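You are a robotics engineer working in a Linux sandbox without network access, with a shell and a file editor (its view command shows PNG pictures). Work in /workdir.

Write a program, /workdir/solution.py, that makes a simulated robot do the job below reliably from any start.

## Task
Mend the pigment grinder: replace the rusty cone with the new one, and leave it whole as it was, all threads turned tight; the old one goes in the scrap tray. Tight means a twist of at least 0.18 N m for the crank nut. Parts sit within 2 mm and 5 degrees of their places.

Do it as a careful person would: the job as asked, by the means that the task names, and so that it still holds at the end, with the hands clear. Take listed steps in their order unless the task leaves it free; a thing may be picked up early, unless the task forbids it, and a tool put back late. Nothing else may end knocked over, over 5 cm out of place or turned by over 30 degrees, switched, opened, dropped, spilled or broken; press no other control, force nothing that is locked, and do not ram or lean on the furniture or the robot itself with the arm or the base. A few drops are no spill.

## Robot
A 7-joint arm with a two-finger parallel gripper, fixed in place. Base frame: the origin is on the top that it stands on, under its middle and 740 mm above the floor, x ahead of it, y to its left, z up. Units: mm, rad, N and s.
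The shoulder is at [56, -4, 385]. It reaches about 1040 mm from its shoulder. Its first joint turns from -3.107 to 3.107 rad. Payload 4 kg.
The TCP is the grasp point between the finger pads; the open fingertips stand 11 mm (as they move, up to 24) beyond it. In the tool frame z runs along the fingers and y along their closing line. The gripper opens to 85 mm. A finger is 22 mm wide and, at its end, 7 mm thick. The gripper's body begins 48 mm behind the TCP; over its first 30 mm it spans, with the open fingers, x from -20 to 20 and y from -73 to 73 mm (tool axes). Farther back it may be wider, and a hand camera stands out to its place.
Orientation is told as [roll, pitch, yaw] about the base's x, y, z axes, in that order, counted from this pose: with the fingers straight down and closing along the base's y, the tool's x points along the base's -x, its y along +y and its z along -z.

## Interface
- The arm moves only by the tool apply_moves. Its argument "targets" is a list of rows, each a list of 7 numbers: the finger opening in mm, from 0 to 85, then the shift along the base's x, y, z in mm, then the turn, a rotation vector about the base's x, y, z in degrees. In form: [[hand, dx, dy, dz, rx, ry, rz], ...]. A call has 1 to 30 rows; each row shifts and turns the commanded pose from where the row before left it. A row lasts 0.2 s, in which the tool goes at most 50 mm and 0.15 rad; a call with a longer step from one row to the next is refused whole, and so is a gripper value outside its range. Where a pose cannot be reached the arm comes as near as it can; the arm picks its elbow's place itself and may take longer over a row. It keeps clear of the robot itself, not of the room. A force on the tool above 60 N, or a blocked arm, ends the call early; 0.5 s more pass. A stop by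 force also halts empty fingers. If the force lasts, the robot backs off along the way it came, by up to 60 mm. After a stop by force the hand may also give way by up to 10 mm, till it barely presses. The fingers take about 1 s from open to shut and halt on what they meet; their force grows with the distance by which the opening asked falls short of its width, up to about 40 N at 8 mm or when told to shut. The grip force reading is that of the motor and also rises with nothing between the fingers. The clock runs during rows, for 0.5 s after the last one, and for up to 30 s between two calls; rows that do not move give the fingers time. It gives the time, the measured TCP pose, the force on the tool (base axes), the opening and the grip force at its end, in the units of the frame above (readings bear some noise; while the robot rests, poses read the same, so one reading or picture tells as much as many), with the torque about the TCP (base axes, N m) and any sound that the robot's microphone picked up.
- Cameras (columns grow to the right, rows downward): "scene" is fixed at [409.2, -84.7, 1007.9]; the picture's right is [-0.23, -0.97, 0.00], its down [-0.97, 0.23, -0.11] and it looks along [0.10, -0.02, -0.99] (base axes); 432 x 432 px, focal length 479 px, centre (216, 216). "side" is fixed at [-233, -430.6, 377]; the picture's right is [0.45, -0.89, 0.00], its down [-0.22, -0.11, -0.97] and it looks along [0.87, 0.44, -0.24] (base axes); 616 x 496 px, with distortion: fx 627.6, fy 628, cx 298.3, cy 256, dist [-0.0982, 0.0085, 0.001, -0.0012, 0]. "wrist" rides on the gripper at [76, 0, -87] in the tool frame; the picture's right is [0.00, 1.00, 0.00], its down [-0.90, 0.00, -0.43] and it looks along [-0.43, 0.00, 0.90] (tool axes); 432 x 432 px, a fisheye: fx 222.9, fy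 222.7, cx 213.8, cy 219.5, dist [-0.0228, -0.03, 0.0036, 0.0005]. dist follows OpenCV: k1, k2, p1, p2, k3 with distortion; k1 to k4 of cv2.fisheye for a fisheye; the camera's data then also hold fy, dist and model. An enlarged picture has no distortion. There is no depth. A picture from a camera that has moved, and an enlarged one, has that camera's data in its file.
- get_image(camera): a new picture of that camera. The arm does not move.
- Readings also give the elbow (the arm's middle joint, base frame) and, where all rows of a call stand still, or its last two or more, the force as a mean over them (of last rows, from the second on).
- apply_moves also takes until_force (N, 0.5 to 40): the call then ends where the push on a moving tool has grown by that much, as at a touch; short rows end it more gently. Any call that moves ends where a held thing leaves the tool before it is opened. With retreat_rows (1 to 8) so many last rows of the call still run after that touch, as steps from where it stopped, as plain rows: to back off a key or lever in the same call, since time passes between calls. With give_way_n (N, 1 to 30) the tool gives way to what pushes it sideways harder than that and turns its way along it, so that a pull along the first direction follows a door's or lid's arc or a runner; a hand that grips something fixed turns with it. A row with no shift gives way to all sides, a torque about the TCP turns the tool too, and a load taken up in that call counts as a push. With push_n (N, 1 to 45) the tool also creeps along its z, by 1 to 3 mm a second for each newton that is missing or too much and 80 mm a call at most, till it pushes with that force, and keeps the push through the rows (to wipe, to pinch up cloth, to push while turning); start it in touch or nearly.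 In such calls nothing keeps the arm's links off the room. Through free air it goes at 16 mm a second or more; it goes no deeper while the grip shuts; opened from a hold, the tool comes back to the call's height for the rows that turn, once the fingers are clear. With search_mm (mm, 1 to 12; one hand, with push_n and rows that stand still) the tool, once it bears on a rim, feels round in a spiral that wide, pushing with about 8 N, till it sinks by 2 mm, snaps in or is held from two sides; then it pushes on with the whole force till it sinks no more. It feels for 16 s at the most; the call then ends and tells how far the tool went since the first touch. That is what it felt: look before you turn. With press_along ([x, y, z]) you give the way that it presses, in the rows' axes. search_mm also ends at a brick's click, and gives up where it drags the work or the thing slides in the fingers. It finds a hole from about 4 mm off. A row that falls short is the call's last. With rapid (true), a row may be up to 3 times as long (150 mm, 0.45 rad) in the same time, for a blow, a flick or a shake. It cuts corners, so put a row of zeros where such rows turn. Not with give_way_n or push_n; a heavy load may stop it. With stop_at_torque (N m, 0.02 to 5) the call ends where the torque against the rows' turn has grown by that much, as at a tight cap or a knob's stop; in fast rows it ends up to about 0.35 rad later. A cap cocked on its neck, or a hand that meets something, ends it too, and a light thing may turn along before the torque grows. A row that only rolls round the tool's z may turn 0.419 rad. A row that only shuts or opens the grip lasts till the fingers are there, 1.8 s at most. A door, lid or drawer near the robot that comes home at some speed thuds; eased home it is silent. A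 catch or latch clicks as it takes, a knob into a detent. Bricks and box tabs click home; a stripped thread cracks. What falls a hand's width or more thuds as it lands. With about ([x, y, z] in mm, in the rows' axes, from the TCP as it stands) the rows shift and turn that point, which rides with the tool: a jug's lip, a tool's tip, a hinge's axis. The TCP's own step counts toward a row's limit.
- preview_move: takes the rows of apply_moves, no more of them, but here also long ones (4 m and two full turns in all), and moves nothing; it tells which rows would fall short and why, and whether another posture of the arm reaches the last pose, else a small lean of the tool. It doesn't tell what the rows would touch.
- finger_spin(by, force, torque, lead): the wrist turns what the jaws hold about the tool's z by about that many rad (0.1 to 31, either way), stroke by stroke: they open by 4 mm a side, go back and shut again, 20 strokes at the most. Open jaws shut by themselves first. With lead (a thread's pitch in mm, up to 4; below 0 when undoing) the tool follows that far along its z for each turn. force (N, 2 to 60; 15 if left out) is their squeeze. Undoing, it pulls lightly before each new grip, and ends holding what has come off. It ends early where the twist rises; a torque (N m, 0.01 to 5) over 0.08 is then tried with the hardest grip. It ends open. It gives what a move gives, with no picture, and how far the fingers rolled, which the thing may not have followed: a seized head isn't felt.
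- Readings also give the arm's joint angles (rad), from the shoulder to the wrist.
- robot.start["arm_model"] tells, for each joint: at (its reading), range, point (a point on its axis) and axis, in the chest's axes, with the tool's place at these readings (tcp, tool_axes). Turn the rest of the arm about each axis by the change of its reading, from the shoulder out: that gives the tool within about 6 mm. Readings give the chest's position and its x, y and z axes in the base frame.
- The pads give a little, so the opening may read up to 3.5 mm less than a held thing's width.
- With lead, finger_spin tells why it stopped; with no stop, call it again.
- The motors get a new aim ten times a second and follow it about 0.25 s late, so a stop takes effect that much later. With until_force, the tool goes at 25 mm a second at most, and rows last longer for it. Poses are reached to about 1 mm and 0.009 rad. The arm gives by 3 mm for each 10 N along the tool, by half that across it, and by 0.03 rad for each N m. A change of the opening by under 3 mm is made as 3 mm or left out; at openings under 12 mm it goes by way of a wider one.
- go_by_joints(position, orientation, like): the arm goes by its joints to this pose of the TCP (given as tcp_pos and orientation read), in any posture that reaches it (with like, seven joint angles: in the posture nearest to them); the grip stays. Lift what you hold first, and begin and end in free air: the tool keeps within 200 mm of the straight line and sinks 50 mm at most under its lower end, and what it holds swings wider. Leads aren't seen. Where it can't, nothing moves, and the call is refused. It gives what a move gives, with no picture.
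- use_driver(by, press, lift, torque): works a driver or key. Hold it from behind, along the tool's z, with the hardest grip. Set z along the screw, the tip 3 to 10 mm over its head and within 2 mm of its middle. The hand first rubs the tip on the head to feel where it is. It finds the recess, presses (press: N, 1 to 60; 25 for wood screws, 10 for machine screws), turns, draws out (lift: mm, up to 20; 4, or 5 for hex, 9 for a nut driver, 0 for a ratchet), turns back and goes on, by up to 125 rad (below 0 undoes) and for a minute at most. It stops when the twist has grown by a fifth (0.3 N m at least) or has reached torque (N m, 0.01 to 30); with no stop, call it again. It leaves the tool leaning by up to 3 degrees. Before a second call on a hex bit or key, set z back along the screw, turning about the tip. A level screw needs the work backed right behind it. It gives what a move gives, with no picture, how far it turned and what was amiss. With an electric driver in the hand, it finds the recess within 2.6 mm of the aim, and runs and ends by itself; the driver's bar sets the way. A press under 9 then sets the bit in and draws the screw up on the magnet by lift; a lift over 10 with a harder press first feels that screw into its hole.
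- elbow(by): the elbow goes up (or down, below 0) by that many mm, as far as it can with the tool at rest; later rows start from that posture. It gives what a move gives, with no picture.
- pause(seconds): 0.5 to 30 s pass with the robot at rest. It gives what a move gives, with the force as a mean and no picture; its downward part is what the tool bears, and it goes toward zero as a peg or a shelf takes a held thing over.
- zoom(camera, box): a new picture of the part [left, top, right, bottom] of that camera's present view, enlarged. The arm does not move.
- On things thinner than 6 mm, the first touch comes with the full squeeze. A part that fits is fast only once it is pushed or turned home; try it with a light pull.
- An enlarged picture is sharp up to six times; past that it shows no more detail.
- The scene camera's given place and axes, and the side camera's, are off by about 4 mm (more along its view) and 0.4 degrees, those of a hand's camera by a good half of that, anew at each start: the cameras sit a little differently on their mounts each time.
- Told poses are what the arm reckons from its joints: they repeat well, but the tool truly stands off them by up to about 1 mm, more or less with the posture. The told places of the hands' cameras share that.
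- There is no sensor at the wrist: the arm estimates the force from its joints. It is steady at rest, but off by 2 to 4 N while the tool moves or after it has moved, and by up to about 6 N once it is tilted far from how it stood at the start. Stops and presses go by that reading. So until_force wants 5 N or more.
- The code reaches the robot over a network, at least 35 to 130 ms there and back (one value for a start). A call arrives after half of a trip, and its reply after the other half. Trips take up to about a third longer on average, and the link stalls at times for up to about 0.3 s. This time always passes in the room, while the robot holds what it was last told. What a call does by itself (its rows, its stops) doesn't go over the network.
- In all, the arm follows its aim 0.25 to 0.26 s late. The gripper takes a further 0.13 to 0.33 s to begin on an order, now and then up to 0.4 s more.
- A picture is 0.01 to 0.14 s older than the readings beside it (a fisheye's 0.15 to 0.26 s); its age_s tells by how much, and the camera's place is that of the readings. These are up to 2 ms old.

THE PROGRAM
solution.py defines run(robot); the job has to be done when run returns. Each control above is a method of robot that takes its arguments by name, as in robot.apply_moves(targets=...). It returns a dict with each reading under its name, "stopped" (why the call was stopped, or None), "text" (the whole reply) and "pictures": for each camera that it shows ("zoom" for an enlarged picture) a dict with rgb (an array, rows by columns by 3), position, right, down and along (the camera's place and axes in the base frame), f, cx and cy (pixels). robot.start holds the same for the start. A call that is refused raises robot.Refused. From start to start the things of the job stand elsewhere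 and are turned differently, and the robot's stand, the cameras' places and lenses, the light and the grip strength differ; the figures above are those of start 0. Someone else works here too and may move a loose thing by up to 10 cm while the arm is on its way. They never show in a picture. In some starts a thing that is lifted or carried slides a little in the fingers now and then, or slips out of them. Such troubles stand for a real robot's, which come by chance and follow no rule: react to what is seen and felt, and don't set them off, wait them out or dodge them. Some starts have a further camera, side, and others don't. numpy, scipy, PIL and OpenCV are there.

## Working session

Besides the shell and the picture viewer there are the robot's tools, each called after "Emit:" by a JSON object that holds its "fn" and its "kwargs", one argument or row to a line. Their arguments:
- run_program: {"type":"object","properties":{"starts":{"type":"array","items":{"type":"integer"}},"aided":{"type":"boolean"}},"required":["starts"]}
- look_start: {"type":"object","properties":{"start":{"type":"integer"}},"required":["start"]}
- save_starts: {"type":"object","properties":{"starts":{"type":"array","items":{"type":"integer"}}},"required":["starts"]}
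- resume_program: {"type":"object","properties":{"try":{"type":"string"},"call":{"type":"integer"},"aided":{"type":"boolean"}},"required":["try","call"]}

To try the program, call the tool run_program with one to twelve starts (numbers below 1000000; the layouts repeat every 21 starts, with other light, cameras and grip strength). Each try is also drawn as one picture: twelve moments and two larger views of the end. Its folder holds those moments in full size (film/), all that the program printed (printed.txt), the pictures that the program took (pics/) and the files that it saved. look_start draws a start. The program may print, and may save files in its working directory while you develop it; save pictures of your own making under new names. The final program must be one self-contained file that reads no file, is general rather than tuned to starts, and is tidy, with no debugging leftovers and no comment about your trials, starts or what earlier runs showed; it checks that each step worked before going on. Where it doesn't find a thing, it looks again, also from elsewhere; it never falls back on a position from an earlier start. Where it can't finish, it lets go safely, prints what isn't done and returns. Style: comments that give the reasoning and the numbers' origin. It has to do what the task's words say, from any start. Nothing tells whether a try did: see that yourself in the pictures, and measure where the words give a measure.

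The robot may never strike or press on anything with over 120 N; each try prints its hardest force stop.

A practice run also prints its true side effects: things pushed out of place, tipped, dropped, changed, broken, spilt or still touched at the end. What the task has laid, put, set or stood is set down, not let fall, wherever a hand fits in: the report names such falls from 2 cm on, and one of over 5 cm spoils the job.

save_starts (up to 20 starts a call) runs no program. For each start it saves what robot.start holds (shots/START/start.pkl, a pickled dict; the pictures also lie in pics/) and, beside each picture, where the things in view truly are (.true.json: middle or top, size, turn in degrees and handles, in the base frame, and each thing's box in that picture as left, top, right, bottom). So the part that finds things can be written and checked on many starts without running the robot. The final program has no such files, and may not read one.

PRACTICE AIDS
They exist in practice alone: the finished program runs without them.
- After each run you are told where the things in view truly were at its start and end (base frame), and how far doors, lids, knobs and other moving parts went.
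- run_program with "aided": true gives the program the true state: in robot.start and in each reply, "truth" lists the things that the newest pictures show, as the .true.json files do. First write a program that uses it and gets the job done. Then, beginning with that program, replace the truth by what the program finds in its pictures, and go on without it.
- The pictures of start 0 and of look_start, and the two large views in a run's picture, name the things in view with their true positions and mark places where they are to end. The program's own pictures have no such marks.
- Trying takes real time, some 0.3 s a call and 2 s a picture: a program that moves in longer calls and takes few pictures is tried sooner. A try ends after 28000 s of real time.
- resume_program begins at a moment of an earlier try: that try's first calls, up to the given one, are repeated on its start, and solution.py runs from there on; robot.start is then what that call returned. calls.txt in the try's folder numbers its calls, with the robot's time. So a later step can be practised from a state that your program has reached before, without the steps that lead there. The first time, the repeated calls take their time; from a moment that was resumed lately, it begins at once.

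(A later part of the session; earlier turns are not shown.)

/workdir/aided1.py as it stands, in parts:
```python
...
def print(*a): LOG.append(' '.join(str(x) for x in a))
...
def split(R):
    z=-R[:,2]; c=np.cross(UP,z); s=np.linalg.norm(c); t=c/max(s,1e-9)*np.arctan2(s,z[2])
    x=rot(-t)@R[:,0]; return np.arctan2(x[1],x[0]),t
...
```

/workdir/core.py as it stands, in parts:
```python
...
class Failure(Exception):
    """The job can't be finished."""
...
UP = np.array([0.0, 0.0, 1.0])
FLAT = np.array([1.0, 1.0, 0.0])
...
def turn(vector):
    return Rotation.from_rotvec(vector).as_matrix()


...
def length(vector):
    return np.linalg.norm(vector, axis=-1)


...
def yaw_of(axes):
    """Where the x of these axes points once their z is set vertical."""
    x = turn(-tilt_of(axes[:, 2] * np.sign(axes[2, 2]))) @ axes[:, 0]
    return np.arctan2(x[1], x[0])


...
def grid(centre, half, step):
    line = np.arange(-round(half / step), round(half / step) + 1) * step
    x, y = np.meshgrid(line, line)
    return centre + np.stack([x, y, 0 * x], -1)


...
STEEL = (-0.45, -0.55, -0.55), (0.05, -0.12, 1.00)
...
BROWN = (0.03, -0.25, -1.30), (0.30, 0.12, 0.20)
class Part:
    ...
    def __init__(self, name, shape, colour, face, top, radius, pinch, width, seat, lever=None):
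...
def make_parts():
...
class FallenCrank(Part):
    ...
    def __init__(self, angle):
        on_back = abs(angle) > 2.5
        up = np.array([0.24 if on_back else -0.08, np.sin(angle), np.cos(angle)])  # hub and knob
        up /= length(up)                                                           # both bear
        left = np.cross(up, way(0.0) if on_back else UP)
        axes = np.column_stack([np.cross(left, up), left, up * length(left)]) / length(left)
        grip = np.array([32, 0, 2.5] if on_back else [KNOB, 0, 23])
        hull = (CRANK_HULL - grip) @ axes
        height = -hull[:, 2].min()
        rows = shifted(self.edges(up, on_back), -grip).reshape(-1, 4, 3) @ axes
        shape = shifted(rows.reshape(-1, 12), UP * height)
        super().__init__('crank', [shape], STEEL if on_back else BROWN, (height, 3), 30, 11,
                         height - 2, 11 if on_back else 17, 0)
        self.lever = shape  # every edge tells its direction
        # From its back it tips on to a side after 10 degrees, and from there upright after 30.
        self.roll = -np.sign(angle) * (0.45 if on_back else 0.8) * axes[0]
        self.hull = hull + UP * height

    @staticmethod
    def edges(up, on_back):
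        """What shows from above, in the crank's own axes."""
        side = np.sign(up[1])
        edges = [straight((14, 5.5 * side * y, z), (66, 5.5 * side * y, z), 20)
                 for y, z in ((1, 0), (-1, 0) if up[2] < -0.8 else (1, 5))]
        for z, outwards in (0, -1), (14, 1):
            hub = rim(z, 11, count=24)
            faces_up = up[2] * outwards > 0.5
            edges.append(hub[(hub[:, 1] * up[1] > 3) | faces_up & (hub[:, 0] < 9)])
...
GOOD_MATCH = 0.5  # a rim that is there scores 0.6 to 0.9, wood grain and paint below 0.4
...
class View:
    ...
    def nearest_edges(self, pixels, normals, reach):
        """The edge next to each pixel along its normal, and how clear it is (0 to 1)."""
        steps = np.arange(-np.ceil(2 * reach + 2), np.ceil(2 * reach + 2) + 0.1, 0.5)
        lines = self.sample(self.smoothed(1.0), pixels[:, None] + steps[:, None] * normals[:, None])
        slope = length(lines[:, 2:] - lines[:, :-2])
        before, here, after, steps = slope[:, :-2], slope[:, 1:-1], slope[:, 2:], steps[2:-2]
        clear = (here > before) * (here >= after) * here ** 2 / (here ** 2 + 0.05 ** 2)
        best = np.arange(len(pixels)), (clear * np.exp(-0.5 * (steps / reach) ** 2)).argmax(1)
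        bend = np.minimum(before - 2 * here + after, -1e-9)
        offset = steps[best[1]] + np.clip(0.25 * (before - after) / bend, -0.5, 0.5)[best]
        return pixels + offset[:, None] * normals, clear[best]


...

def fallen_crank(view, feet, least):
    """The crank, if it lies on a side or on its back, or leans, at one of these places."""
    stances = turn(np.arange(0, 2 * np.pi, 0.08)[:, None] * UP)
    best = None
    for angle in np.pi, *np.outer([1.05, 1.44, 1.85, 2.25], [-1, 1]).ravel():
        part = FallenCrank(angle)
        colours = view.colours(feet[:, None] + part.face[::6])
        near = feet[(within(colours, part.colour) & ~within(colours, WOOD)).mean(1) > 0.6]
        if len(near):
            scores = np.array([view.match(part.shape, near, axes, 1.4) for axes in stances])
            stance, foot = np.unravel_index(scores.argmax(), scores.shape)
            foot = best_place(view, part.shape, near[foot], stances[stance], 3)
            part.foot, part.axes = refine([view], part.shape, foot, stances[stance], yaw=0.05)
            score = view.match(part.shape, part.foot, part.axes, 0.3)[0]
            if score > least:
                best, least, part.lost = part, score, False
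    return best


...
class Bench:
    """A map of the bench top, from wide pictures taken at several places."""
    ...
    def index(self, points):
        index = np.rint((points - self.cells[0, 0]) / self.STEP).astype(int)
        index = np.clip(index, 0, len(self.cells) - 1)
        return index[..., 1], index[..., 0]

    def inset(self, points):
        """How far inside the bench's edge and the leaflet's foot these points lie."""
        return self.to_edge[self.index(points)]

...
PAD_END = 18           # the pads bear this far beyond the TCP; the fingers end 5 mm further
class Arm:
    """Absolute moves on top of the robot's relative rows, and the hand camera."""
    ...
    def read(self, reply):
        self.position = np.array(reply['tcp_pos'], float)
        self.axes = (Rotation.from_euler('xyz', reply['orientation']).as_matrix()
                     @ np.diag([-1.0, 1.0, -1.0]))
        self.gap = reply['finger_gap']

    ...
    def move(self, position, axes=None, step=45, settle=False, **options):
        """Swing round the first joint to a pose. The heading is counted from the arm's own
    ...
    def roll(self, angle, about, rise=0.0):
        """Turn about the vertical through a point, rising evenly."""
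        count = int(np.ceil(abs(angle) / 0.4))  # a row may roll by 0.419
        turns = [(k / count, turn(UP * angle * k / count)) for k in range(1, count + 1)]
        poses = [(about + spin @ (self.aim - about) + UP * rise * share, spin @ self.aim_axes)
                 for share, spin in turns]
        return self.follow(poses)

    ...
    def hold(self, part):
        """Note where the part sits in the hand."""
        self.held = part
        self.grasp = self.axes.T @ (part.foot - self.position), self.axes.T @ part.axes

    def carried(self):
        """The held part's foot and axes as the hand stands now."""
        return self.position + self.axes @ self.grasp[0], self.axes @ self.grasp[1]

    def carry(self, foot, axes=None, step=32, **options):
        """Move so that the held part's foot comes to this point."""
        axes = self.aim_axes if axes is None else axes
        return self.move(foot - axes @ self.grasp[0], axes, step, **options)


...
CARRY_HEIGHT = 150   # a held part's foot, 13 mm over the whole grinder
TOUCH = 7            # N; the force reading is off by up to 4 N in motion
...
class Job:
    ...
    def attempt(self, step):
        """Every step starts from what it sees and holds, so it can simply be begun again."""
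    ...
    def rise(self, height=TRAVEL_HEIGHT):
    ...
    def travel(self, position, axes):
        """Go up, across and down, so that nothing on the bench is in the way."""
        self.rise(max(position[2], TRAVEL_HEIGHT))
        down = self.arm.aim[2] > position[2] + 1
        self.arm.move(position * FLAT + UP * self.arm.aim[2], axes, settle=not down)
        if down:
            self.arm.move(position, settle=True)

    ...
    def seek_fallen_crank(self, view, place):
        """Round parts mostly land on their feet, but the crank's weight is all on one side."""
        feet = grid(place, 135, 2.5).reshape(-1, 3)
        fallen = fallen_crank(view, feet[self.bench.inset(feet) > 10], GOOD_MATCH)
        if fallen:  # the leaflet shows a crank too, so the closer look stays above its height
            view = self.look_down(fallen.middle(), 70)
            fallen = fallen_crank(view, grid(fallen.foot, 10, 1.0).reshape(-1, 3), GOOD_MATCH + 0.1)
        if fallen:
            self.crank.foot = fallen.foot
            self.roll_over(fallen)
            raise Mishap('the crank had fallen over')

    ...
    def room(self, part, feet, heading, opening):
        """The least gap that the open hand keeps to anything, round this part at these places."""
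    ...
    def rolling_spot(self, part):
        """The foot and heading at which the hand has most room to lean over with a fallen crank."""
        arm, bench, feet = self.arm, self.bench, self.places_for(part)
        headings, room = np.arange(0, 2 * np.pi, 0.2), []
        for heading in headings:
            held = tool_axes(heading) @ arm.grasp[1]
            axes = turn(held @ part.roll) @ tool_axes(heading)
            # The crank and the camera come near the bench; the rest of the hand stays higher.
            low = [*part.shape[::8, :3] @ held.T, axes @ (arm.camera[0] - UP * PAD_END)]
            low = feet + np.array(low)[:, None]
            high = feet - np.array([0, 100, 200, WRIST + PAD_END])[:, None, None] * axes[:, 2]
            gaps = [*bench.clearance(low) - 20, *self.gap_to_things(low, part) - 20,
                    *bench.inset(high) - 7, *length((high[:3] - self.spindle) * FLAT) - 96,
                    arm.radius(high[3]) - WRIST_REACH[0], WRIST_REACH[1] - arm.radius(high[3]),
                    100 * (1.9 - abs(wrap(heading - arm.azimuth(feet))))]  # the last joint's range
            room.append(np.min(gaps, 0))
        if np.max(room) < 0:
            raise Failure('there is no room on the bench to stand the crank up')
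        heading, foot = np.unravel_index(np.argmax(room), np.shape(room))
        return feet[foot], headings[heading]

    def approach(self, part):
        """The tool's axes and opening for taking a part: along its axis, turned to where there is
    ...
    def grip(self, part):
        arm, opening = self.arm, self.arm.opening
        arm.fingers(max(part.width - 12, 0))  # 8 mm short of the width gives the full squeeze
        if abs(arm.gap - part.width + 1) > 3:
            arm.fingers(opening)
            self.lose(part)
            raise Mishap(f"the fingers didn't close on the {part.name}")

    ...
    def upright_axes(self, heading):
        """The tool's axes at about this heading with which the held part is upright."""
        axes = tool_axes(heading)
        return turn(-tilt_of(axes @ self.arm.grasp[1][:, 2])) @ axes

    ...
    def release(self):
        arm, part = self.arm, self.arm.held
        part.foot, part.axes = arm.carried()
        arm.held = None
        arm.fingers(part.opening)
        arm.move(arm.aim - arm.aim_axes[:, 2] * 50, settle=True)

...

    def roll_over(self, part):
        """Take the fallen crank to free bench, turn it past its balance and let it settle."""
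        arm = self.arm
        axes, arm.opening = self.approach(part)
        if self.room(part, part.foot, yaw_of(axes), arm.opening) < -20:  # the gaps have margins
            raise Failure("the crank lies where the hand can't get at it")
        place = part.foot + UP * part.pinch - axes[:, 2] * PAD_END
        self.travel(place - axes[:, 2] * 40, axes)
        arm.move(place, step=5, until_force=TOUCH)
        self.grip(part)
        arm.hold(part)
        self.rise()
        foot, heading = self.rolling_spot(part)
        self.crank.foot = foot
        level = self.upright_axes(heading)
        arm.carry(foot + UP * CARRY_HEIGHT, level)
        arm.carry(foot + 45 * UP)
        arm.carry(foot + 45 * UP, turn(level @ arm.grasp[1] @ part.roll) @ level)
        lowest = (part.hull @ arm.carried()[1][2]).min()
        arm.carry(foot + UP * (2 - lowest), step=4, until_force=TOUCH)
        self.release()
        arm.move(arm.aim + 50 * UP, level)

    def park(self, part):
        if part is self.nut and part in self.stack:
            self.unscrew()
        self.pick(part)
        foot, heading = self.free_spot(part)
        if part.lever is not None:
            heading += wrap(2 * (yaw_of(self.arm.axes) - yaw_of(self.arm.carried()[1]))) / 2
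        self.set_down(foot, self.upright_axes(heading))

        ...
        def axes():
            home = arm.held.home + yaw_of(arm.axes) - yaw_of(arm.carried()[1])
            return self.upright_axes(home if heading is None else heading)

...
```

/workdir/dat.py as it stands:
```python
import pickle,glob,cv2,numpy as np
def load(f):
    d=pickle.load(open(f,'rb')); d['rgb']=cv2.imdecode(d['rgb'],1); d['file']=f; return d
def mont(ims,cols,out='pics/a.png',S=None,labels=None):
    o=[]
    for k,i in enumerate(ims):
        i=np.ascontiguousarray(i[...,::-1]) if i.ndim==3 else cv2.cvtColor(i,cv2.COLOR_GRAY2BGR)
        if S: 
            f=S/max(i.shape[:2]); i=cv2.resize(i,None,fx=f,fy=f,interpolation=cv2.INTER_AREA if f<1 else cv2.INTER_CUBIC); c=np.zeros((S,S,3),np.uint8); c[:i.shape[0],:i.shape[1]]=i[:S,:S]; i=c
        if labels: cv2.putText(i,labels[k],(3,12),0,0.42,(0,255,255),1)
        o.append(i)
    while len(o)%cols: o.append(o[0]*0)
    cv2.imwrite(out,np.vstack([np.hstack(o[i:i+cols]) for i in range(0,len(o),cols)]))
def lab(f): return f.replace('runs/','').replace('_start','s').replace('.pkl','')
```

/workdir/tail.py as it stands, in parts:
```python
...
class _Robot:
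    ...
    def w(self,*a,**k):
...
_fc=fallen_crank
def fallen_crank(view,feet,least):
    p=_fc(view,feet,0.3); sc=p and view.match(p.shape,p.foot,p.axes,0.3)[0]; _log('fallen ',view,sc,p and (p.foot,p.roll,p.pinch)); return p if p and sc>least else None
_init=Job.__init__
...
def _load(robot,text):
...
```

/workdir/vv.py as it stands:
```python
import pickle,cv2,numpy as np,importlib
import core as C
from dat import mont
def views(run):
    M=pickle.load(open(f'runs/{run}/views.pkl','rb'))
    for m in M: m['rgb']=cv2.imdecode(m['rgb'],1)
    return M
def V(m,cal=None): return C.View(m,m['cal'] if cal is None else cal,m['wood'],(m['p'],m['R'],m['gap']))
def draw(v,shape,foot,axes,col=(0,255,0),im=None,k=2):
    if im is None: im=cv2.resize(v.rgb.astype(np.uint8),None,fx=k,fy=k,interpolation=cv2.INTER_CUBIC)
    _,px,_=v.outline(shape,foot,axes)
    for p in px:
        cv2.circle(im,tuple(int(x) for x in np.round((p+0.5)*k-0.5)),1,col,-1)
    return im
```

```bash
cd /workdir && cat x_tumble.py && python - <<'EOF'
s=open('core.py').read()
old=s[s.index("    def roll_over(self, part):"):s.index("    def park(self, part):")]
new='''    def roll_over(self, part):
        """Take the fallen crank to free bench, turn it past its balance and let it settle."""
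        arm = self.arm
        axes, arm.opening = self.approach(part)
        if self.room(part, part.foot, yaw_of(axes), arm.opening) < -20:  # the gaps have margins
            raise Failure("the crank lies where the hand can't get at it")
        place = part.foot + UP * part.pinch - axes[:, 2] * PAD_END
        self.travel(place - axes[:, 2] * 40, axes)
        arm.move(place, step=5, until_force=12)
        self.grip(part)
        arm.hold(part)
        self.rise()
        foot, heading = self.rolling_spot(part)
        self.crank.foot = foot
        level = self.upright_axes(heading)
        arm.carry(foot + UP * CARRY_HEIGHT, level, step=20)  # gently: a round knob is a poor hold
        arm.carry(foot + 45 * UP, step=12)
        arm.carry(foot + 45 * UP, turn(level @ arm.grasp[1] @ part.roll) @ level)
        lowest = (part.hull @ arm.carried()[1][2]).min()
        arm.carry(foot + UP * (2 - lowest), step=4, until_force=TOUCH)
        self.release()
        arm.move(arm.aim + 50 * UP, level)

'''
s=s.replace(old,new)
s=s.replace('''        heading, foot = np.unravel_index(np.argmax(room), np.shape(room))
''','''        merit = np.minimum(room, 15) - 0.02 * length(feet - self.spindle)
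        heading, foot = np.unravel_index(merit.argmax(), merit.shape)
''')
s=s.replace('''"""The foot and heading at which the hand has most room to lean over with a fallen crank."""''','''"""The foot and heading at which the hand has room to lean over with a fallen crank."""''')
open('core.py','w').write(s)
EOF
grep -n "DROP\|tumble\|MOVED" runs/017_start0/log.txt runs/017_start13/log.txt runs/017_start19/log.txt | cut -c1-170 | head; tail -25 runs/017_start0/solution.py | cut -c1-220
```

```text
def _run(robot):
    j=Job(robot); a=j.arm; j.attempt(j.survey); rng=np.random.default_rng(int(abs(j.spindle[0]*977+j.spindle[1]*31))); out=[]
    j.attempt(lambda: j.park(j.nut))
    for part in (j.crank,j.cover,j.hopper,j.rusty):
        for rep in range(2):
            try:
                if part is j.nut and part in j.stack: j.unscrew()
                j.attempt(lambda: j.pick(part))
                a.carry(j.spindle+UP*CARRY_HEIGHT,j.upright_axes(a.azimuth(j.spindle)))
                d=way(a.azimuth(j.spindle)+rng.choice([0,np.pi])+rng.uniform(-.9,.9)); moving=rng.random()<.6; off=rng.uniform(0,25) if moving else rng.uniform(8,60)
                a.carry(j.spindle+UP*CARRY_HEIGHT+d*off); a.held=None; a.opening=part.opening
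                if moving: a.move(a.aim+d*128,step=32)
                else: a.fingers(part.opening)
            except Mishap as e: out.append('real '+str(e))
            part.lost=True; part.foot=j.spindle.copy(); robot.pause(seconds=2)
            j.look_down(j.spindle,400); t=_T[_N[part.name]]; c=np.array(t['centre'],float)
            out.append('%s %s%d:d%d z%d t%d'%(part.name[:5],'m' if moving else 's',off,length((c-j.spindle)*FLAT),t['foot_top_z'][0],t['tilt']))
            _log('DROP',out[-1],str(t))
            if c[2]<-20: break
            if t['tilt']>8:
                j.look_down(c*FLAT,150); ax=tool_axes(a.azimuth(c),a.lean(c))
                for side in (-35,35):
                    p=c-ax[:,2]*130+ax[:,1]*side; p[2]=max(p[2],185) if length((p-j.spindle)*FLAT)<170 else p[2]
                    j.travel(p,ax); a.look(c,part.extent()+8)
                break
            if rep==1 and length((c-j.spindle)*FLAT)<40:
                try: j.attempt(lambda: j.park(part))
                except Failure: pass
        if length((c-j.spindle)*FLAT)<45 and part.lost: break
    print(' | '.join(out))
runs/017_start0/log.txt:34:  212 !! MOVED grinder crank (482.00 -19.00 164.00) -2.00 -> (551.00 -11.00 8.00) 175.00 167
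runs/017_start0/log.txt:37:  217 DROP crank s17:d116 z-16 t167 {'name': 'grinder crank', 'centre': [551.0, -11.0, 8.0], 'size': [81.0, 23.0, 30.0], 'yaw': 175.0, 'tilt': 
runs/017_start0/log.txt:59:  266 !! MOVED hopper cover (487.00 9.00 161.00) -25.00 -> (501.00 7.00 20.00) -61.00 29
runs/017_start0/log.txt:60:  266 !! MOVED grinder crank (551.00 -11.00 8.00) 175.00 -> (556.00 -17.00 8.00) -178.00 166
runs/017_start0/log.txt:62:  272 DROP cover s58:d71 z-9 t29 {'name': 'hopper cover', 'centre': [501.0, 7.0, 20.0], 'size': [56.0, 56.0, 22.0], 'yaw': -61.0, 'tilt': 29, '
runs/017_start0/log.txt:72:  299 !! MOVED grinder hopper (442.00 -20.00 173.00) -11.00 -> (435.00 -20.00 68.00) -7.00 0
runs/017_start0/log.txt:74:  306 DROP hoppe m4:d1 z46 t0 {'name': 'grinder hopper', 'centre': [435.0, -20.0, 68.0], 'size': [56.0, 56.0, 44.0], 'yaw': -7.0, 'tilt': 0, 'f
runs/017_start0/log.txt:87:  336 !! MOVED grinder hopper (402.00 -32.00 174.00) -7.00 -> (219.00 -138.00 28.00) 78.00 90
runs/017_start0/log.txt:88:  336 !! MOVED letter r block (200.00 -132.00 12.00) -14.00 -> (190.00 -177.00 12.00) -12.00 0
runs/017_start0/log.txt:89:  338 !! MOVED grinder hopper (219.00 -138.00 28.00) 78.00 -> (-581.00 -569.00 -712.00) -179.00 90
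            try:
                if part is j.nut and part in j.stack: j.unscrew()
                j.attempt(lambda: j.pick(part))
                a.carry(j.spindle+UP*CARRY_HEIGHT,j.upright_axes(a.azimuth(j.spindle)))
                d=way(a.azimuth(j.spindle)+rng.choice([0,np.pi])+rng.uniform(-.9,.9)); moving=rng.random()<.6; off=rng.uniform(0,25) if moving else rng.uniform(8,60)
                a.carry(j.spindle+UP*CARRY_HEIGHT+d*off); a.held=None; a.opening=part.opening
                if moving: a.move(a.aim+d*128,step=32)
                else: a.fingers(part.opening)
            except Mishap as e: out.append('real '+str(e))
            part.lost=True; part.foot=j.spindle.copy(); robot.pause(seconds=2)
            j.look_down(j.spindle,400); t=_T[_N[part.name]]; c=np.array(t['centre'],float)
            out.append('%s %s%d:d%d z%d t%d'%(part.name[:5],'m' if moving else 's',off,length((c-j.spindle)*FLAT),t['foot_top_z'][0],t['tilt']))
            _log('DROP',out[-1],str(t))
            if c[2]<-20: break
            if t['tilt']>8:
                j.look_down(c*FLAT,150); ax=tool_axes(a.azimuth(c),a.lean(c))
                for side in (-35,35):
                    p=c-ax[:,2]*130+ax[:,1]*side; p[2]=max(p[2],185) if length((p-j.spindle)*FLAT)<170 else p[2]
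                    j.travel(p,ax); a.look(c,part.extent()+8)
                break
            if rep==1 and length((c-j.spindle)*FLAT)<40:
                try: j.attempt(lambda: j.park(part))
                except Failure: pass
        if length((c-j.spindle)*FLAT)<45 and part.lost: break
    print(' | '.join(out))
```

```bash
cd /workdir && ls runs/017_start0 runs/017_start13 runs/017_start19 | head -50; cat mkstate.py; for r in 0 13 19; do grep -n "pause" runs/017_start$r/calls.txt | head -3 | cut -c1-100; grep DROP runs/017_start$r/log.txt | cut -c1-50 | head -3; done
```

```text
runs/017_start0:
calls.txt
film
film.png
log.txt
pics
printed.txt
solution.py
views.pkl

runs/017_start13:
calls.txt
film
film.png
log.txt
pics
printed.txt
solution.py
views.pkl

runs/017_start19:
calls.txt
film
film.png
log.txt
pics
printed.txt
solution.py
views.pkl
import sys,pickle,zlib,base64,numpy as np,core as C
from vv import views
run,n=sys.argv[1],int(sys.argv[2]); st=pickle.load(open('shots/%s/start.pkl'%run.split('start')[1],'rb'))
class R: start=st
a=C.Arm(R); m=views(run)[n]; a.correction=m['cal']; a.wood=m['wood']; a.aim,a.aim_axes=m['p'],m['R']; a.opening=m['gap']
P=C.make_parts()
d=dict(spindle=m['spindle'],base_axes=C.turn(C.UP*np.radians(m['truth']['pigment grinder']['yaw'])),tray=np.array(m['truth']['scrap tray']['centre'])*C.FLAT,bad_spots=[],stack=m['stack'],held=None,
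 parts={p.name:dict(foot=m['parts'][p.name][0],axes=m['parts'][p.name][1],level=p.seat,home=np.radians(m['truth']['pigment grinder']['yaw']),lost=False) for p in P},
 arm={k:v for k,v in a.__dict__.items() if k not in('robot','held','lens')},lens={k:(v if k!='rgb' else np.zeros((v.shape[0],1),np.uint8)) for k,v in a.lens.items()},
 bench=(m['spindle'],np.full((341,341),200,np.int16),np.full((341,341),100,np.int16)))
print("STATE=%r"%base64.b64encode(zlib.compress(pickle.dumps(d))))
124:124 214.2 s pause
172:172 269.0 s pause
199:199 302.1 s pause
  217 DROP crank s17:d116 z-16 t167 {'name': 'grin
  272 DROP cover s58:d71 z-9 t29 {'name': 'hopper 
  306 DROP hoppe m4:d1 z46 t0 {'name': 'grinder ho
125:125 209.1 s pause
152:152 240.2 s pause
185:185 279.8 s pause
  213 DROP crank s8:d144 z-17 t166 {'name': 'grind
  243 DROP cover s31:d143 z0 t0 {'name': 'hopper c
  283 DROP cover m22:d62 z-7 t24 {'name': 'hopper 
124:124 214.3 s pause
160:160 267.4 s pause
187:187 297.4 s pause
  218 DROP crank m7:d168 z0 t0 {'name': 'grinder c
  270 DROP crank m7:d87 z-17 t166 {'name': 'grinde
  301 DROP cover m17:d1265 z-740 t180 {'name': 'ho
```

```bash
cd /workdir && cat > mkback.py <<'EOF'
import sys,pickle,zlib,base64,numpy as np,core as C
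from vv import views,V
run,n=sys.argv[1],int(sys.argv[2]); st=pickle.load(open('shots/%s/start.pkl'%run.split('start')[1],'rb'))
class R: start=st
M=views(run); a=C.Arm(R); m=M[n]; a.correction=m['cal']; a.wood=m['wood']; a.aim,a.aim_axes=m['p'],m['R']; a.opening=m['gap']
wide=[x for x in M if x['tag'].startswith('survey')][-3:]; b=C.Bench([V(x) for x in wide],m['spindle'])
P=C.make_parts()
d=dict(spindle=m['spindle'],base_axes=C.turn(C.UP*np.radians(m['truth']['pigment grinder']['yaw'])),tray=np.array(m['truth']['scrap tray']['centre'])*C.FLAT,bad_spots=[],stack=m['stack'],held=None,
 parts={p.name:dict(foot=m['parts'][p.name][0],axes=m['parts'][p.name][1],level=p.seat,home=np.radians(m['truth']['pigment grinder']['yaw']),lost=p.name=='crank') for p in P},
 arm={k:v for k,v in a.__dict__.items() if k not in('robot','held','lens')},lens={k:(v if k!='rgb' else np.zeros((v.shape[0],1),np.uint8)) for k,v in a.lens.items()},
 bench=(b.cells[170,170],b.to_edge.round().astype(np.int16),np.minimum(b.to_thing,120).round().astype(np.int16)))
x='''
def _run(robot):
    j=_load(robot,STATE); out=[]
    def tt(): t=_T['grinder crank']; return 't%d/d%d'%(t['tilt'],length((np.array(t['centre'])-j.spindle)*FLAT))
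    ro=Job.roll_over
    def ro2(self,*p): out.append("roll(%s)"%tt()); ro(self,*p)
    Job.roll_over=ro2
    try: j.attempt(lambda: j.park(j.crank)); out.append('parked '+tt())
    except Failure as e: out.append('FAIL %s %s'%(e,tt()))
    print(' '.join(out))
'''
open('solution.py','w').write(open('core.py').read()+open('tail.py').read()+"STATE=%r\n"%base64.b64encode(zlib.compress(pickle.dumps(d)))+x)
print([w['tag'] for w in wide],m['tag'],m['stack'])
EOF
python mkback.py 017_start0 23 && python -c "import solution"
```

```text
['survey.attempt', 'survey.attempt', 'survey.attempt'] _run.run ['rusty cone', 'hopper', 'cover']
```

Emit:
{"fn": "resume_program", "kwargs": {
  "try": "017_start0",
  "call": 124,
  "aided": true
}}

```text
start 0: the program ran to its end; ended at 586 s after 96 calls; force stops 0; side effects: none; picture: runs/033_start0/film.png
truly, at the start (base frame, mm): pigment grinder middle [435.0, -20.0, 65.0], turned -11.0 degrees; new cone middle [213.0, -12.0, 25.0], turned -17.0 degrees; grinder hopper middle [435.0, -20.0, 68.0], turned -11.0 degrees; hopper cover middle [435.0, -20.0, 95.0], turned -11.0 degrees; grinder crank middle [464.0, -25.0, 121.0], turned -11.0 degrees; crank nut middle [435.0, -20.0, 128.0], turned -11.0 degrees; scrap top [736.0, -11.0, 4.0], turned 7.0 degrees; letter r block middle [200.0, -132.0, 12.0], turned -14.0 degrees
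truly, at the end (base frame, mm): pigment grinder middle [435.0, -19.0, 65.0], turned -11.0 degrees; new cone middle [213.0, -12.0, 25.0], turned -17.0 degrees; grinder hopper middle [435.0, -19.0, 68.0], turned -11.0 degrees; hopper cover middle [435.0, -19.0, 95.0], turned -11.0 degrees; grinder crank middle [559.0, -26.0, 11.0], turned 143.0 degrees; crank nut middle [321.0, -96.0, 9.0], turned -16.0 degrees; scrap top [736.0, -11.0, 4.0], turned 7.0 degrees; proof book middle [10.0, 440.0, 120.0], turned 98.0 degrees; etching paper middle [310.0, 420.0, 110.0], its own corners [[405.0, 345.0, 110.0], [405.0, 495.0, 110.0], [215.0, 495.0, 110.0], [215.0, 345.0, 110.0]], 100% lying open
roll(t167/d116) FAIL the crank is nowhere to be seen standing t84/d124
mishaps: [' Mishap the crank slipped out of the fingers', ' Failure the crank is nowhere to be seen standing']
```

```bash
cd /workdir && grep -v " sight crank" runs/033_start0/log.txt | cut -c1-170 | head -50; python mkback.py 017_start13 23 && python -c "import solution"
```

```text
  214 > park crank
  214  > find crank
  214   > find_on_spindle crank
  220    measure crank False v2 0.09 [440.3 -17.6 108.5] R(0.0,0.0,y-170.8) err[-139.9 -4.0 115.5] ttilt 167 tyaw 175.0
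  227   > seek_fallen_crank v3 [435.1 -20.1 0.0]
  227    fallen  v3 0.96 ([551.9 -12.1 0.0] [-0.4 -0.0 -0.1] 19.21)
  238    fallen  v4 0.98 ([551.9 -11.9 0.0] [-0.4 -0.0 -0.1] 19.21)
  238    > roll_over crank
  244     .c16 8 until_f=12 (552.30 -12.60 37.20) F (1.10 -0.40 1.20) tz 0.14 gap 35.70 
  246     hold crank [-0.4 -0.6 36.8] gap 11.90
  247     .c18 6  (551.60 -12.60 121.60) F (1.40 1.60 0.40) tz 0.07 gap 0.00 stopped in row 4: the held thing left the tool
  247     !! Mishap the crank slipped out of the fingers
  247 > park crank
  247  > find crank
  250   > seek_fallen_crank v5 [551.9 -11.9 0.0]
  250    fallen  v5 0.71 ([539.3 -1.7 0.0] [-0.0 -0.8 0.1] 7.03)
  267    fallen  v6 0.58 ([539.5 -1.0 0.0] [-0.0 -0.8 0.1] 7.03)
  285   measure crank False v9 0.21 [576.1 -55.0 8.7] R(0.0,0.0,y137.1) err[-6.3 -11.4 12.7] ttilt 84 tyaw 143.0
  285   > seek_fallen_crank v7 [552.3 -134.1 0.0]
  285    fallen  v7 0.76 ([538.1 -0.7 0.0] [-0.0 -0.8 0.1] 7.03)
  296    fallen  v10 0.59 ([538.6 -0.9 0.0] [-0.0 -0.8 0.1] 7.03)
  302   > seek_fallen_crank v11 [373.0 -33.9 0.0]
  302    fallen  v11 0.46 ([484.7 2.9 0.0] [0.0 -0.8 0.1] 6.54)
  315   > seek_fallen_crank v12 [735.0 -6.5 0.0]
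  315    fallen  v12 0.49 ([658.3 9.0 0.0] [0.0 -0.8 -0.1] 14.09)
  324   > seek_fallen_crank v13 [742.6 -147.6 0.0]
  324    fallen  v13 0.45 ([756.2 -66.0 0.0] [-0.4 -0.0 -0.1] 19.21)
  333   > seek_fallen_crank v14 [367.6 -162.6 0.0]
  333    fallen  v14 0.43 ([371.5 -44.3 0.0] [-0.0 -0.8 0.1] 14.09)
  343   > seek_fallen_crank v15 [748.9 174.1 0.0]
  343    fallen  v15 0.41 ([695.3 42.2 0.0] [0.0 -0.8 0.1] 6.54)
  353   > seek_fallen_crank v16 [197.5 -11.6 0.0]
  353    fallen  v16 0.42 ([262.1 108.7 0.0] [-0.0 -0.8 0.1] 14.09)
  363   > seek_fallen_crank v17 [855.1 -12.6 0.0]
  363    fallen  v17 0.42 ([749.7 45.1 0.0] [-0.4 -0.0 -0.1] 19.21)
  373   > seek_fallen_crank v18 [162.8 134.3 0.0]
  373    fallen  v18 0.37 ([181.7 69.1 0.0] [0.1 -0.8 0.1] 5.33)
  388   > seek_fallen_crank v19 [191.3 -150.2 0.0]
  388    fallen  v19 0.34 ([191.8 -17.8 0.0] [0.0 -0.8 -0.1] 14.09)
  400   > seek_fallen_crank v20 [740.1 299.9 0.0]
  400    fallen  v20 None None
  413   > seek_fallen_crank v21 [42.4 -154.0 0.0]
  413    fallen  v21 0.44 ([170.7 -25.1 0.0] [-0.0 -0.8 0.1] 7.03)
  424   > seek_fallen_crank v22 [109.4 256.4 0.0]
  424    fallen  v22 None None
  434   > seek_fallen_crank v23 [551.9 -11.9 0.0]
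  434    fallen  v23 0.69 ([539.2 -1.3 0.0] [-0.0 -0.8 0.1] 7.03)
  445    fallen  v24 0.57 ([538.6 -1.1 0.0] [-0.0 -0.8 0.1] 7.03)
  450   > seek_fallen_crank v25 [552.3 -134.1 0.0]
  450    fallen  v25 0.75 ([540.6 -2.4 0.0] [-0.0 -0.8 0.1] 7.03)
['survey.attempt', 'survey.attempt', 'survey.attempt'] _run.run ['rusty cone', 'hopper', 'cover']
```

Emit:
{"fn": "resume_program", "kwargs": {
  "try": "017_start13",
  "call": 125,
  "aided": true
}}

```text
start 13: the program ran to its end; ended at 448 s after 105 calls; force stops 0; side effects: none; picture: runs/034_start13/film.png
truly, at the start (base frame, mm): pigment grinder middle [236.0, 493.0, 65.0], turned 113.0 degrees; new cone middle [162.0, 277.0, 22.0], turned -164.0 degrees; grinder hopper middle [236.0, 493.0, 68.0], turned 113.0 degrees; hopper cover middle [236.0, 493.0, 95.0], turned 113.0 degrees; grinder crank middle [224.0, 520.0, 121.0], turned 113.0 degrees; crank nut middle [236.0, 493.0, 128.0], turned 113.0 degrees; scrap top [154.0, 714.0, 4.0], turned 95.0 degrees; grinder leaflet middle [-32.0, 460.0, 133.0], turned 90.0 degrees; etching paper middle [-270.0, 310.0, 110.0], its own corners [[-195.0, 405.0, 110.0], [-345.0, 405.0, 110.0], [-345.0, 215.0, 110.0], [-195.0, 215.0, 110.0]], 100% lying open; scrap tray middle [154.0, 714.0, 13.0], turned 95.0 degrees
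truly, at the end (base frame, mm): pigment grinder middle [236.0, 493.0, 65.0], turned 113.0 degrees; new cone middle [162.0, 277.0, 22.0], turned -164.0 degrees; grinder hopper middle [236.0, 493.0, 68.0], turned 113.0 degrees; hopper cover middle [236.0, 493.0, 95.0], turned 113.0 degrees; grinder crank middle [182.0, 393.0, 8.0], turned 155.0 degrees; crank nut middle [276.0, 355.0, 9.0], turned 128.0 degrees; scrap top [154.0, 714.0, 4.0], turned 95.0 degrees; spares board middle [157.0, 224.0, 9.0], turned 97.0 degrees; grinder leaflet middle [-32.0, 460.0, 133.0], turned 90.0 degrees; letter r block middle [282.0, 200.0, 12.0], turned 76.0 degrees; scrap tray middle [154.0, 714.0, 13.0], turned 95.0 degrees; etching paper middle [-270.0, 310.0, 110.0], its own corners [[-195.0, 405.0, 110.0], [-345.0, 405.0, 110.0], [-345.0, 215.0, 110.0], [-195.0, 215.0, 110.0]], 100% lying open; press frame middle [180.0, 335.0, -275.0], turned 90.0 degrees
roll(t166/d144) roll(t167/d147) roll(t166/d148) roll(t166/d114) roll(t166/d116) roll(t166/d115) FAIL the crank had fallen over t166/d114
mishaps: [' Mishap the crank slipped out of the fingers', ' MOVED grinder crank (285.00 634.00 12.00) 80.00 -> (289.00 ', ' Mishap the crank had fallen over', ' MOVED grinder crank (186.00 390.00 13.00) 148.00 -> (186.00', ' Mishap the crank had fallen over', ' MOVED grinder crank (180.00 388.00 13.00) 160.00 -> (181.00']
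```

```bash
cd /workdir && cp core_v5.py solution.py; grep -v " sight crank" runs/034_start13/log.txt | cut -c1-170 | head -50
```

```text
  209 > park crank
  209  > find crank
  209   > find_on_spindle crank
  215    measure crank False v2 0.17 [239.1 495.0 112.3] R(-1.2,-20.1,y11.0) err[-57.5 -161.0 119.3] ttilt 166 tyaw -107.0
  221   > seek_fallen_crank v3 [234.8 494.1 0.0]
  221    fallen  v3 0.63 ([285.5 622.9 0.0] [-0.4 -0.0 -0.1] 19.21)
  229    fallen  v4 0.96 ([287.9 629.8 0.0] [-0.4 -0.0 -0.1] 19.21)
  229    > roll_over crank
  235     .c16 8 until_f=12 (288.00 629.60 36.80) F (-0.90 -0.50 0.40) tz 0.02 gap 34.70 
  237     hold crank [0.0 -0.2 36.9] gap 12.50
  238     rolling_spot ([132.8 386.1 0.0] 0.40) -56.38 x.k -1.00 [-0.4 -0.0 -0.1]
  245     .c20 9  (132.40 385.70 80.90) F (-0.80 -0.50 0.50) tz 0.01 gap 0.00 stopped in row 9: the held thing left the tool
  245     !! Mishap the crank slipped out of the fingers
  245 > park crank
  245  > find crank
  249   > seek_fallen_crank v5 [132.8 386.1 0.0]
  249    fallen  v5 0.95 ([132.2 390.0 0.0] [-0.4 -0.0 -0.1] 19.21)
  261    fallen  v6 0.91 ([132.5 390.0 0.0] [-0.4 -0.0 -0.1] 19.21)
  261    > roll_over crank
  270     .c28 8 until_f=12 (132.50 390.20 37.40) F (-0.50 -0.90 1.10) tz 0.01 gap 34.70 
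  271     hold crank [0.0 0.2 37.1] gap 12.50
  273     rolling_spot ([288.8 632.1 0.0] 1.40) 10.12 x.k 1.00 [-0.4 -0.0 -0.1]
  284     .c34 10 until_f=7 (273.30 635.80 38.90) F (0.10 0.80 -1.40) tz -0.14 gap 12.50 
  285     !! MOVED grinder crank (285.00 634.00 12.00) 80.00 -> (289.00 633.00 8.00) 75.00 166
  288    !! Mishap the crank had fallen over
  288 > park crank
  288  > find crank
  291   > seek_fallen_crank v7 [288.8 632.1 0.0]
  291    fallen  v7 0.82 ([285.7 634.1 0.0] [-0.4 -0.0 -0.1] 19.21)
  301    fallen  v8 0.88 ([285.3 634.4 0.0] [-0.4 -0.0 -0.1] 19.21)
  301    > roll_over crank
  307     .c45 8 until_f=12 (285.30 635.00 37.00) F (0.00 -1.00 -0.20) tz -0.04 gap 35.10 
  308     hold crank [-0.8 0.1 37.2] gap 12.50
  310     rolling_spot ([186.8 392.1 0.0] 2.60) 76.91 x.k 1.00 [-0.4 -0.0 -0.1]
  322     .c51 10 until_f=7 (177.40 379.90 39.00) F (-0.70 -0.70 1.20) tz -0.08 gap 12.50 
  324     !! MOVED grinder crank (186.00 390.00 13.00) 148.00 -> (186.00 391.00 8.00) 144.00 166
  327    !! Mishap the crank had fallen over
  327 > park crank
  327  > find crank
  331   > seek_fallen_crank v9 [186.8 392.1 0.0]
  331    fallen  v9 0.82 ([184.9 393.7 0.0] [-0.4 -0.0 -0.1] 19.21)
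  342    fallen  v10 0.90 ([186.7 393.2 0.0] [-0.4 -0.0 -0.1] 19.21)
  342    > roll_over crank
  350     .c62 8 until_f=12 (186.70 394.00 37.40) F (-0.50 0.70 0.00) tz 0.06 gap 35.10 
  351     hold crank [-0.4 -0.4 37.5] gap 12.50
  353     rolling_spot ([180.8 392.1 0.0] 2.80) 87.57 x.k 1.00 [-0.4 -0.0 -0.1]
  362     .c68 10 until_f=7 (174.10 378.40 40.50) F (-1.00 -0.70 0.40) tz -0.06 gap 12.50 
  363     !! MOVED grinder crank (180.00 388.00 13.00) 160.00 -> (181.00 391.00 8.00) 156.00 167
  366    !! Mishap the crank had fallen over
  366 > park crank
```

```bash
cd /workdir && python - <<'EOF'
s=open('core.py').read()
old=s[s.index("        super().__init__('crank', [shape], STEEL if on_back"):s.index("    @staticmethod\n    def edges(up, on_back):")]
new='''        pinch = max(height - 7, 6.5)  # the fingers end 5 mm lower
        super().__init__('crank', [shape], STEEL if on_back else BROWN, (height, 3), 30, 11, pinch,
                         11 if on_back else 17, 0)
        self.opening = self.width + 14
        self.lever = shape  # every edge tells its direction
        self.hull = hull + UP * height
        # From its back it tips on to a side after 45 degrees at most, and on to its foot after 30.
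        self.roll = -np.sign(angle) * (0.9 if on_back else 0.8) * axes[0]

'''
s=s.replace(old,new)
s=s.replace("def fallen_crank(view, feet, least):","def fallen_crank(view, feet):")
s=s.replace("    best = None\n    for angle in np.pi","    best, least = None, GOOD_MATCH\n    for angle in np.pi")
s=s.replace("feet[self.bench.inset(feet) > 10], GOOD_MATCH)","feet[self.bench.inset(feet) > 0])")
s=s.replace("grid(fallen.foot, 10, 1.0).reshape(-1, 3), GOOD_MATCH + 0.1)","grid(fallen.foot, 12, 1.0).reshape(-1, 3))")
open('core.py','w').write(s)
t=open('tail.py').read()
t=t.replace("def fallen_crank(view,feet,least):\n    p=_fc(view,feet,0.3);","def fallen_crank(view,feet):\n    p=_fc(view,feet);").replace("return p if p and sc>least else None","return p")
open('tail.py','w').write(t)
EOF
python mkback.py 017_start0 23 && python -c "import solution"
```

```text
['survey.attempt', 'survey.attempt', 'survey.attempt'] _run.run ['rusty cone', 'hopper', 'cover']
```

Emit:
{"fn": "resume_program", "kwargs": {
  "try": "017_start0",
  "call": 124,
  "aided": true
}}

```text
start 0: the program ran to its end; ended at 655 s after 139 calls; force stops 0; side effects: none; picture: runs/035_start0/film.png
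truly, at the start (base frame, mm): pigment grinder middle [435.0, -20.0, 65.0], turned -11.0 degrees; new cone middle [213.0, -12.0, 25.0], turned -17.0 degrees; grinder hopper middle [435.0, -20.0, 68.0], turned -11.0 degrees; hopper cover middle [435.0, -20.0, 95.0], turned -11.0 degrees; grinder crank middle [464.0, -25.0, 121.0], turned -11.0 degrees; crank nut middle [435.0, -20.0, 128.0], turned -11.0 degrees; scrap top [736.0, -11.0, 4.0], turned 7.0 degrees; letter r block middle [200.0, -132.0, 12.0], turned -14.0 degrees
truly, at the end (base frame, mm): pigment grinder middle [435.0, -19.0, 65.0], turned -11.0 degrees; new cone middle [213.0, -12.0, 25.0], turned -17.0 degrees; grinder hopper middle [435.0, -19.0, 68.0], turned -11.0 degrees; hopper cover middle [435.0, -19.0, 95.0], turned -11.0 degrees; grinder crank middle [582.0, -51.0, 11.0], turned 121.0 degrees; crank nut middle [321.0, -96.0, 9.0], turned -16.0 degrees; scrap top [736.0, -11.0, 4.0], turned 7.0 degrees; scrap tray middle [736.0, -11.0, 13.0], turned 7.0 degrees; grinder leaflet middle [450.0, 181.0, 133.0], turned -1.0 degrees; watercolour tin middle [570.0, -50.0, -323.0], turned 0.0 degrees; spares board middle [213.0, -12.0, 9.0], turned -17.0 degrees; thumb nut middle [769.0, -57.0, -314.0], turned 0.0 degrees; letter r block middle [200.0, -132.0, 12.0], turned -14.0 degrees; thumb nut middle [823.0, -57.0, -314.0], turned 0.0 degrees; fittings board middle [850.0, 5.0, -321.0], turned 0.0 degrees; thumb nut middle [877.0, -57.0, -314.0], turned 0.0 degrees
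roll(t167/d116) roll(t166/d171) roll(t166/d168) roll(t167/d167) roll(t144/d164) FAIL the fingers didn't close on the crank t84/d150
mishaps: [' MOVED grinder crank (600.00 -40.00 14.00) 127.00 -> (607.00', ' Mishap the crank had fallen over', ' MOVED grinder crank (597.00 -41.00 15.00) 129.00 -> (601.00', ' Mishap the crank had fallen over', " Mishap the crank isn't where it was", ' MOVED grinder crank (596.00 -42.00 14.00) 129.00 -> (600.00']
```

```bash
cd /workdir && grep -v " sight crank\|> park\|> find\|> seek" runs/035_start0/log.txt | cut -c1-170 | head -30; python mkback.py 017_start13 23 && python -c "import solution"
```

```text
  220    measure crank False v2 0.21 [429.8 -15.4 96.9] R(15.3,24.6,y-171.1) err[-150.4 -1.9 103.9] ttilt 167 tyaw 175.0
  226    fallen  v3 0.96 ([552.0 -11.8 0.0] [-0.9 -0.0 -0.2] 14.21)
  234    fallen  v4 0.98 ([551.8 -12.1 0.0] [-0.9 -0.0 -0.2] 14.21)
  234    > roll_over crank
  241     .c16 8 until_f=12 (552.30 -12.50 32.30) F (0.00 0.90 1.80) tz 0.13 gap 24.50 
  242     hold crank [-0.3 -0.4 32.1] gap 11.90
  244     rolling_spot ([603.1 -38.1 0.0] 5.40) -46.58 x.k -1.00 [-0.9 -0.0 -0.2]
  254     .c22 9 until_f=7 (583.00 -52.70 31.70) F (-0.60 1.00 4.20) tz -0.04 gap 11.90 
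  256     !! MOVED grinder crank (600.00 -40.00 14.00) 127.00 -> (607.00 -37.00 9.00) 115.00 164
  259    !! Mishap the crank had fallen over
  263    fallen  v5 0.96 ([608.6 -37.2 0.0] [-0.9 -0.0 -0.2] 14.21)
  278    fallen  v6 0.97 ([608.6 -36.9 0.0] [-0.9 -0.0 -0.2] 14.21)
  278    > roll_over crank
  286     .c33 8 until_f=12 (608.00 -37.20 31.30) F (0.60 2.10 2.20) tz 0.15 gap 24.80 
  287     hold crank [0.0 -0.7 31.3] gap 11.60
  289     rolling_spot ([603.1 -38.1 0.0] 5.40) -46.58 x.k -1.00 [-0.9 -0.0 -0.2]
  298     .c39 9 until_f=7 (582.00 -51.30 29.90) F (-2.10 0.60 2.40) tz 0.06 gap 11.60 
  299     !! MOVED grinder crank (597.00 -41.00 15.00) 129.00 -> (601.00 -39.00 9.00) 123.00 162
  303    !! Mishap the crank had fallen over
  323   measure crank True v9 0.69 [616.6 -63.4 3.3] R(9.4,13.9,y120.8) err[-0.2 0.5 10.3] ttilt 166 tyaw 118.0
  332  !! Mishap the crank isn't where it was
  337    fallen  v11 0.96 ([605.3 -36.6 0.0] [-0.9 -0.0 -0.2] 14.21)
  353    fallen  v12 0.98 ([605.5 -37.9 0.0] [-0.9 -0.0 -0.2] 14.21)
  353    > roll_over crank
  360     .c63 8 until_f=12 (605.40 -38.60 30.60) F (0.90 -0.30 1.40) tz 0.08 gap 24.50 
  362     hold crank [-0.4 -0.6 30.6] gap 11.90
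  364     rolling_spot ([603.1 -38.1 0.0] 5.40) -46.58 x.k -1.00 [-0.9 -0.0 -0.2]
  372     .c69 9 until_f=7 (583.20 -52.30 29.20) F (-2.70 0.50 1.10) tz -0.12 gap 11.90 
  374     !! MOVED grinder crank (596.00 -42.00 14.00) 129.00 -> (600.00 -40.00 8.00) 122.00 166
  378    !! Mishap the crank had fallen over
['survey.attempt', 'survey.attempt', 'survey.attempt'] _run.run ['rusty cone', 'hopper', 'cover']
```

Emit:
{"fn": "resume_program", "kwargs": {
  "try": "017_start13",
  "call": 125,
  "aided": true
}}

```text
start 13: the program ran to its end; ended at 457 s after 112 calls; force stops 0; side effects: none; picture: runs/036_start13/film.png
truly, at the start (base frame, mm): pigment grinder middle [236.0, 493.0, 65.0], turned 113.0 degrees; new cone middle [162.0, 277.0, 22.0], turned -164.0 degrees; grinder hopper middle [236.0, 493.0, 68.0], turned 113.0 degrees; hopper cover middle [236.0, 493.0, 95.0], turned 113.0 degrees; grinder crank middle [224.0, 520.0, 121.0], turned 113.0 degrees; crank nut middle [236.0, 493.0, 128.0], turned 113.0 degrees; scrap top [154.0, 714.0, 4.0], turned 95.0 degrees; grinder leaflet middle [-32.0, 460.0, 133.0], turned 90.0 degrees; etching paper middle [-270.0, 310.0, 110.0], its own corners [[-195.0, 405.0, 110.0], [-345.0, 405.0, 110.0], [-345.0, 215.0, 110.0], [-195.0, 215.0, 110.0]], 100% lying open; scrap tray middle [154.0, 714.0, 13.0], turned 95.0 degrees
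truly, at the end (base frame, mm): pigment grinder middle [236.0, 493.0, 65.0], turned 113.0 degrees; new cone middle [162.0, 277.0, 22.0], turned -164.0 degrees; grinder hopper middle [236.0, 493.0, 68.0], turned 113.0 degrees; hopper cover middle [236.0, 493.0, 95.0], turned 113.0 degrees; grinder crank middle [291.0, 300.0, 8.0], turned 50.0 degrees; crank nut middle [276.0, 355.0, 9.0], turned 128.0 degrees; scrap top [154.0, 714.0, 4.0], turned 95.0 degrees; letter r block middle [282.0, 200.0, 12.0], turned 76.0 degrees; spares board middle [157.0, 224.0, 9.0], turned 97.0 degrees; grinder leaflet middle [-32.0, 460.0, 133.0], turned 90.0 degrees; scrap tray middle [154.0, 714.0, 13.0], turned 95.0 degrees; press frame middle [180.0, 335.0, -275.0], turned 90.0 degrees
roll(t166/d144) roll(t166/d147) roll(t166/d203) roll(t166/d205) roll(t166/d202) FAIL the crank had fallen over t166/d202
mishaps: [' MOVED grinder crank (122.00 395.00 14.00) -137.00 -> (120.0', ' Mishap the crank had fallen over', ' MOVED grinder crank (292.00 301.00 16.00) 57.00 -> (294.00 ', ' Mishap the crank had fallen over', ' MOVED grinder crank (291.00 300.00 16.00) 57.00 -> (294.00 ', ' Mishap the crank had fallen over']
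```

```bash
cd /workdir && cp core_v5.py solution.py; grep -v " sight crank\|> park\|> find\|> seek" runs/036_start13/log.txt | cut -c1-170 | head -30
```

```text
  216    measure crank False v2 0.13 [228.8 490.1 119.9] R(-28.7,28.1,y6.1) err[-67.8 -166.0 126.9] ttilt 166 tyaw -107.0
  222    fallen  v3 0.59 ([287.0 625.0 0.0] [-0.9 -0.0 -0.2] 14.21)
  232    fallen  v4 0.96 ([288.5 630.0 0.0] [-0.9 -0.0 -0.2] 14.21)
  232    > roll_over crank
  239     .c16 8 until_f=12 (288.20 630.20 32.30) F (0.00 -0.30 0.40) tz 0.00 gap 25.00 
  240     hold crank [-0.0 0.4 32.2] gap 12.10
  242     rolling_spot ([120.8 398.1 0.0] 0.80) -35.45 x.k -1.00 [-0.9 -0.0 -0.2]
  253     .c22 9 until_f=7 (136.40 379.60 31.80) F (0.00 -1.50 -0.20) tz -0.21 gap 12.10 
  254     !! MOVED grinder crank (122.00 395.00 14.00) -137.00 -> (120.00 400.00 9.00) -143.00 164
  258    !! Mishap the crank had fallen over
  262    fallen  v5 0.87 ([119.5 400.9 0.0] [-0.9 -0.0 -0.2] 14.21)
  278    fallen  v6 0.86 ([119.9 401.0 0.0] [-0.9 -0.0 -0.2] 14.21)
  278    > roll_over crank
  288     .c33 8 until_f=12 (119.90 401.20 31.70) F (-0.80 -1.00 0.90) tz 0.10 gap 25.00 
  289     hold crank [0.2 -0.2 31.7] gap 12.10
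  291     rolling_spot ([294.8 296.1 0.0] 1.00) 5.72 x.k 1.00 [-0.9 -0.0 -0.2]
  303     .c39 9 until_f=7 (276.50 312.20 30.40) F (-0.50 1.50 0.60) tz -0.12 gap 12.10 
  304     !! MOVED grinder crank (292.00 301.00 16.00) 57.00 -> (294.00 299.00 8.00) 52.00 166
  308    !! Mishap the crank had fallen over
  311    fallen  v7 0.87 ([291.3 300.7 0.0] [-0.9 -0.0 -0.2] 14.21)
  322    fallen  v8 0.89 ([291.2 301.5 0.0] [-0.9 -0.0 -0.2] 14.21)
  322    > roll_over crank
  329     .c50 8 until_f=12 (291.20 301.70 30.70) F (-0.30 0.10 0.30) tz -0.06 gap 25.00 
  330     hold crank [-0.2 -0.0 30.9] gap 12.50
  332     rolling_spot ([294.8 296.1 0.0] 1.00) 5.72 x.k 1.00 [-0.9 -0.0 -0.2]
  340     .c56 9 until_f=7 (276.90 311.60 28.90) F (-1.70 1.50 -0.80) tz -0.04 gap 12.50 
  342     !! MOVED grinder crank (291.00 300.00 16.00) 57.00 -> (294.00 298.00 9.00) 52.00 165
  345    !! Mishap the crank had fallen over
  359   measure crank True v11 0.55 [276.8 279.3 3.1] R(22.2,-16.5,y50.5) err[1.6 4.7 10.1] ttilt 166 tyaw 50.0
  368  .c70 5  (261.70 258.00 139.10) F (-2.00 0.80 1.50) tz -0.04 gap 46.00 out of reach, approached as far as the arm can: row 2 (row 2: joint 4 at its end (1 is at the
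```

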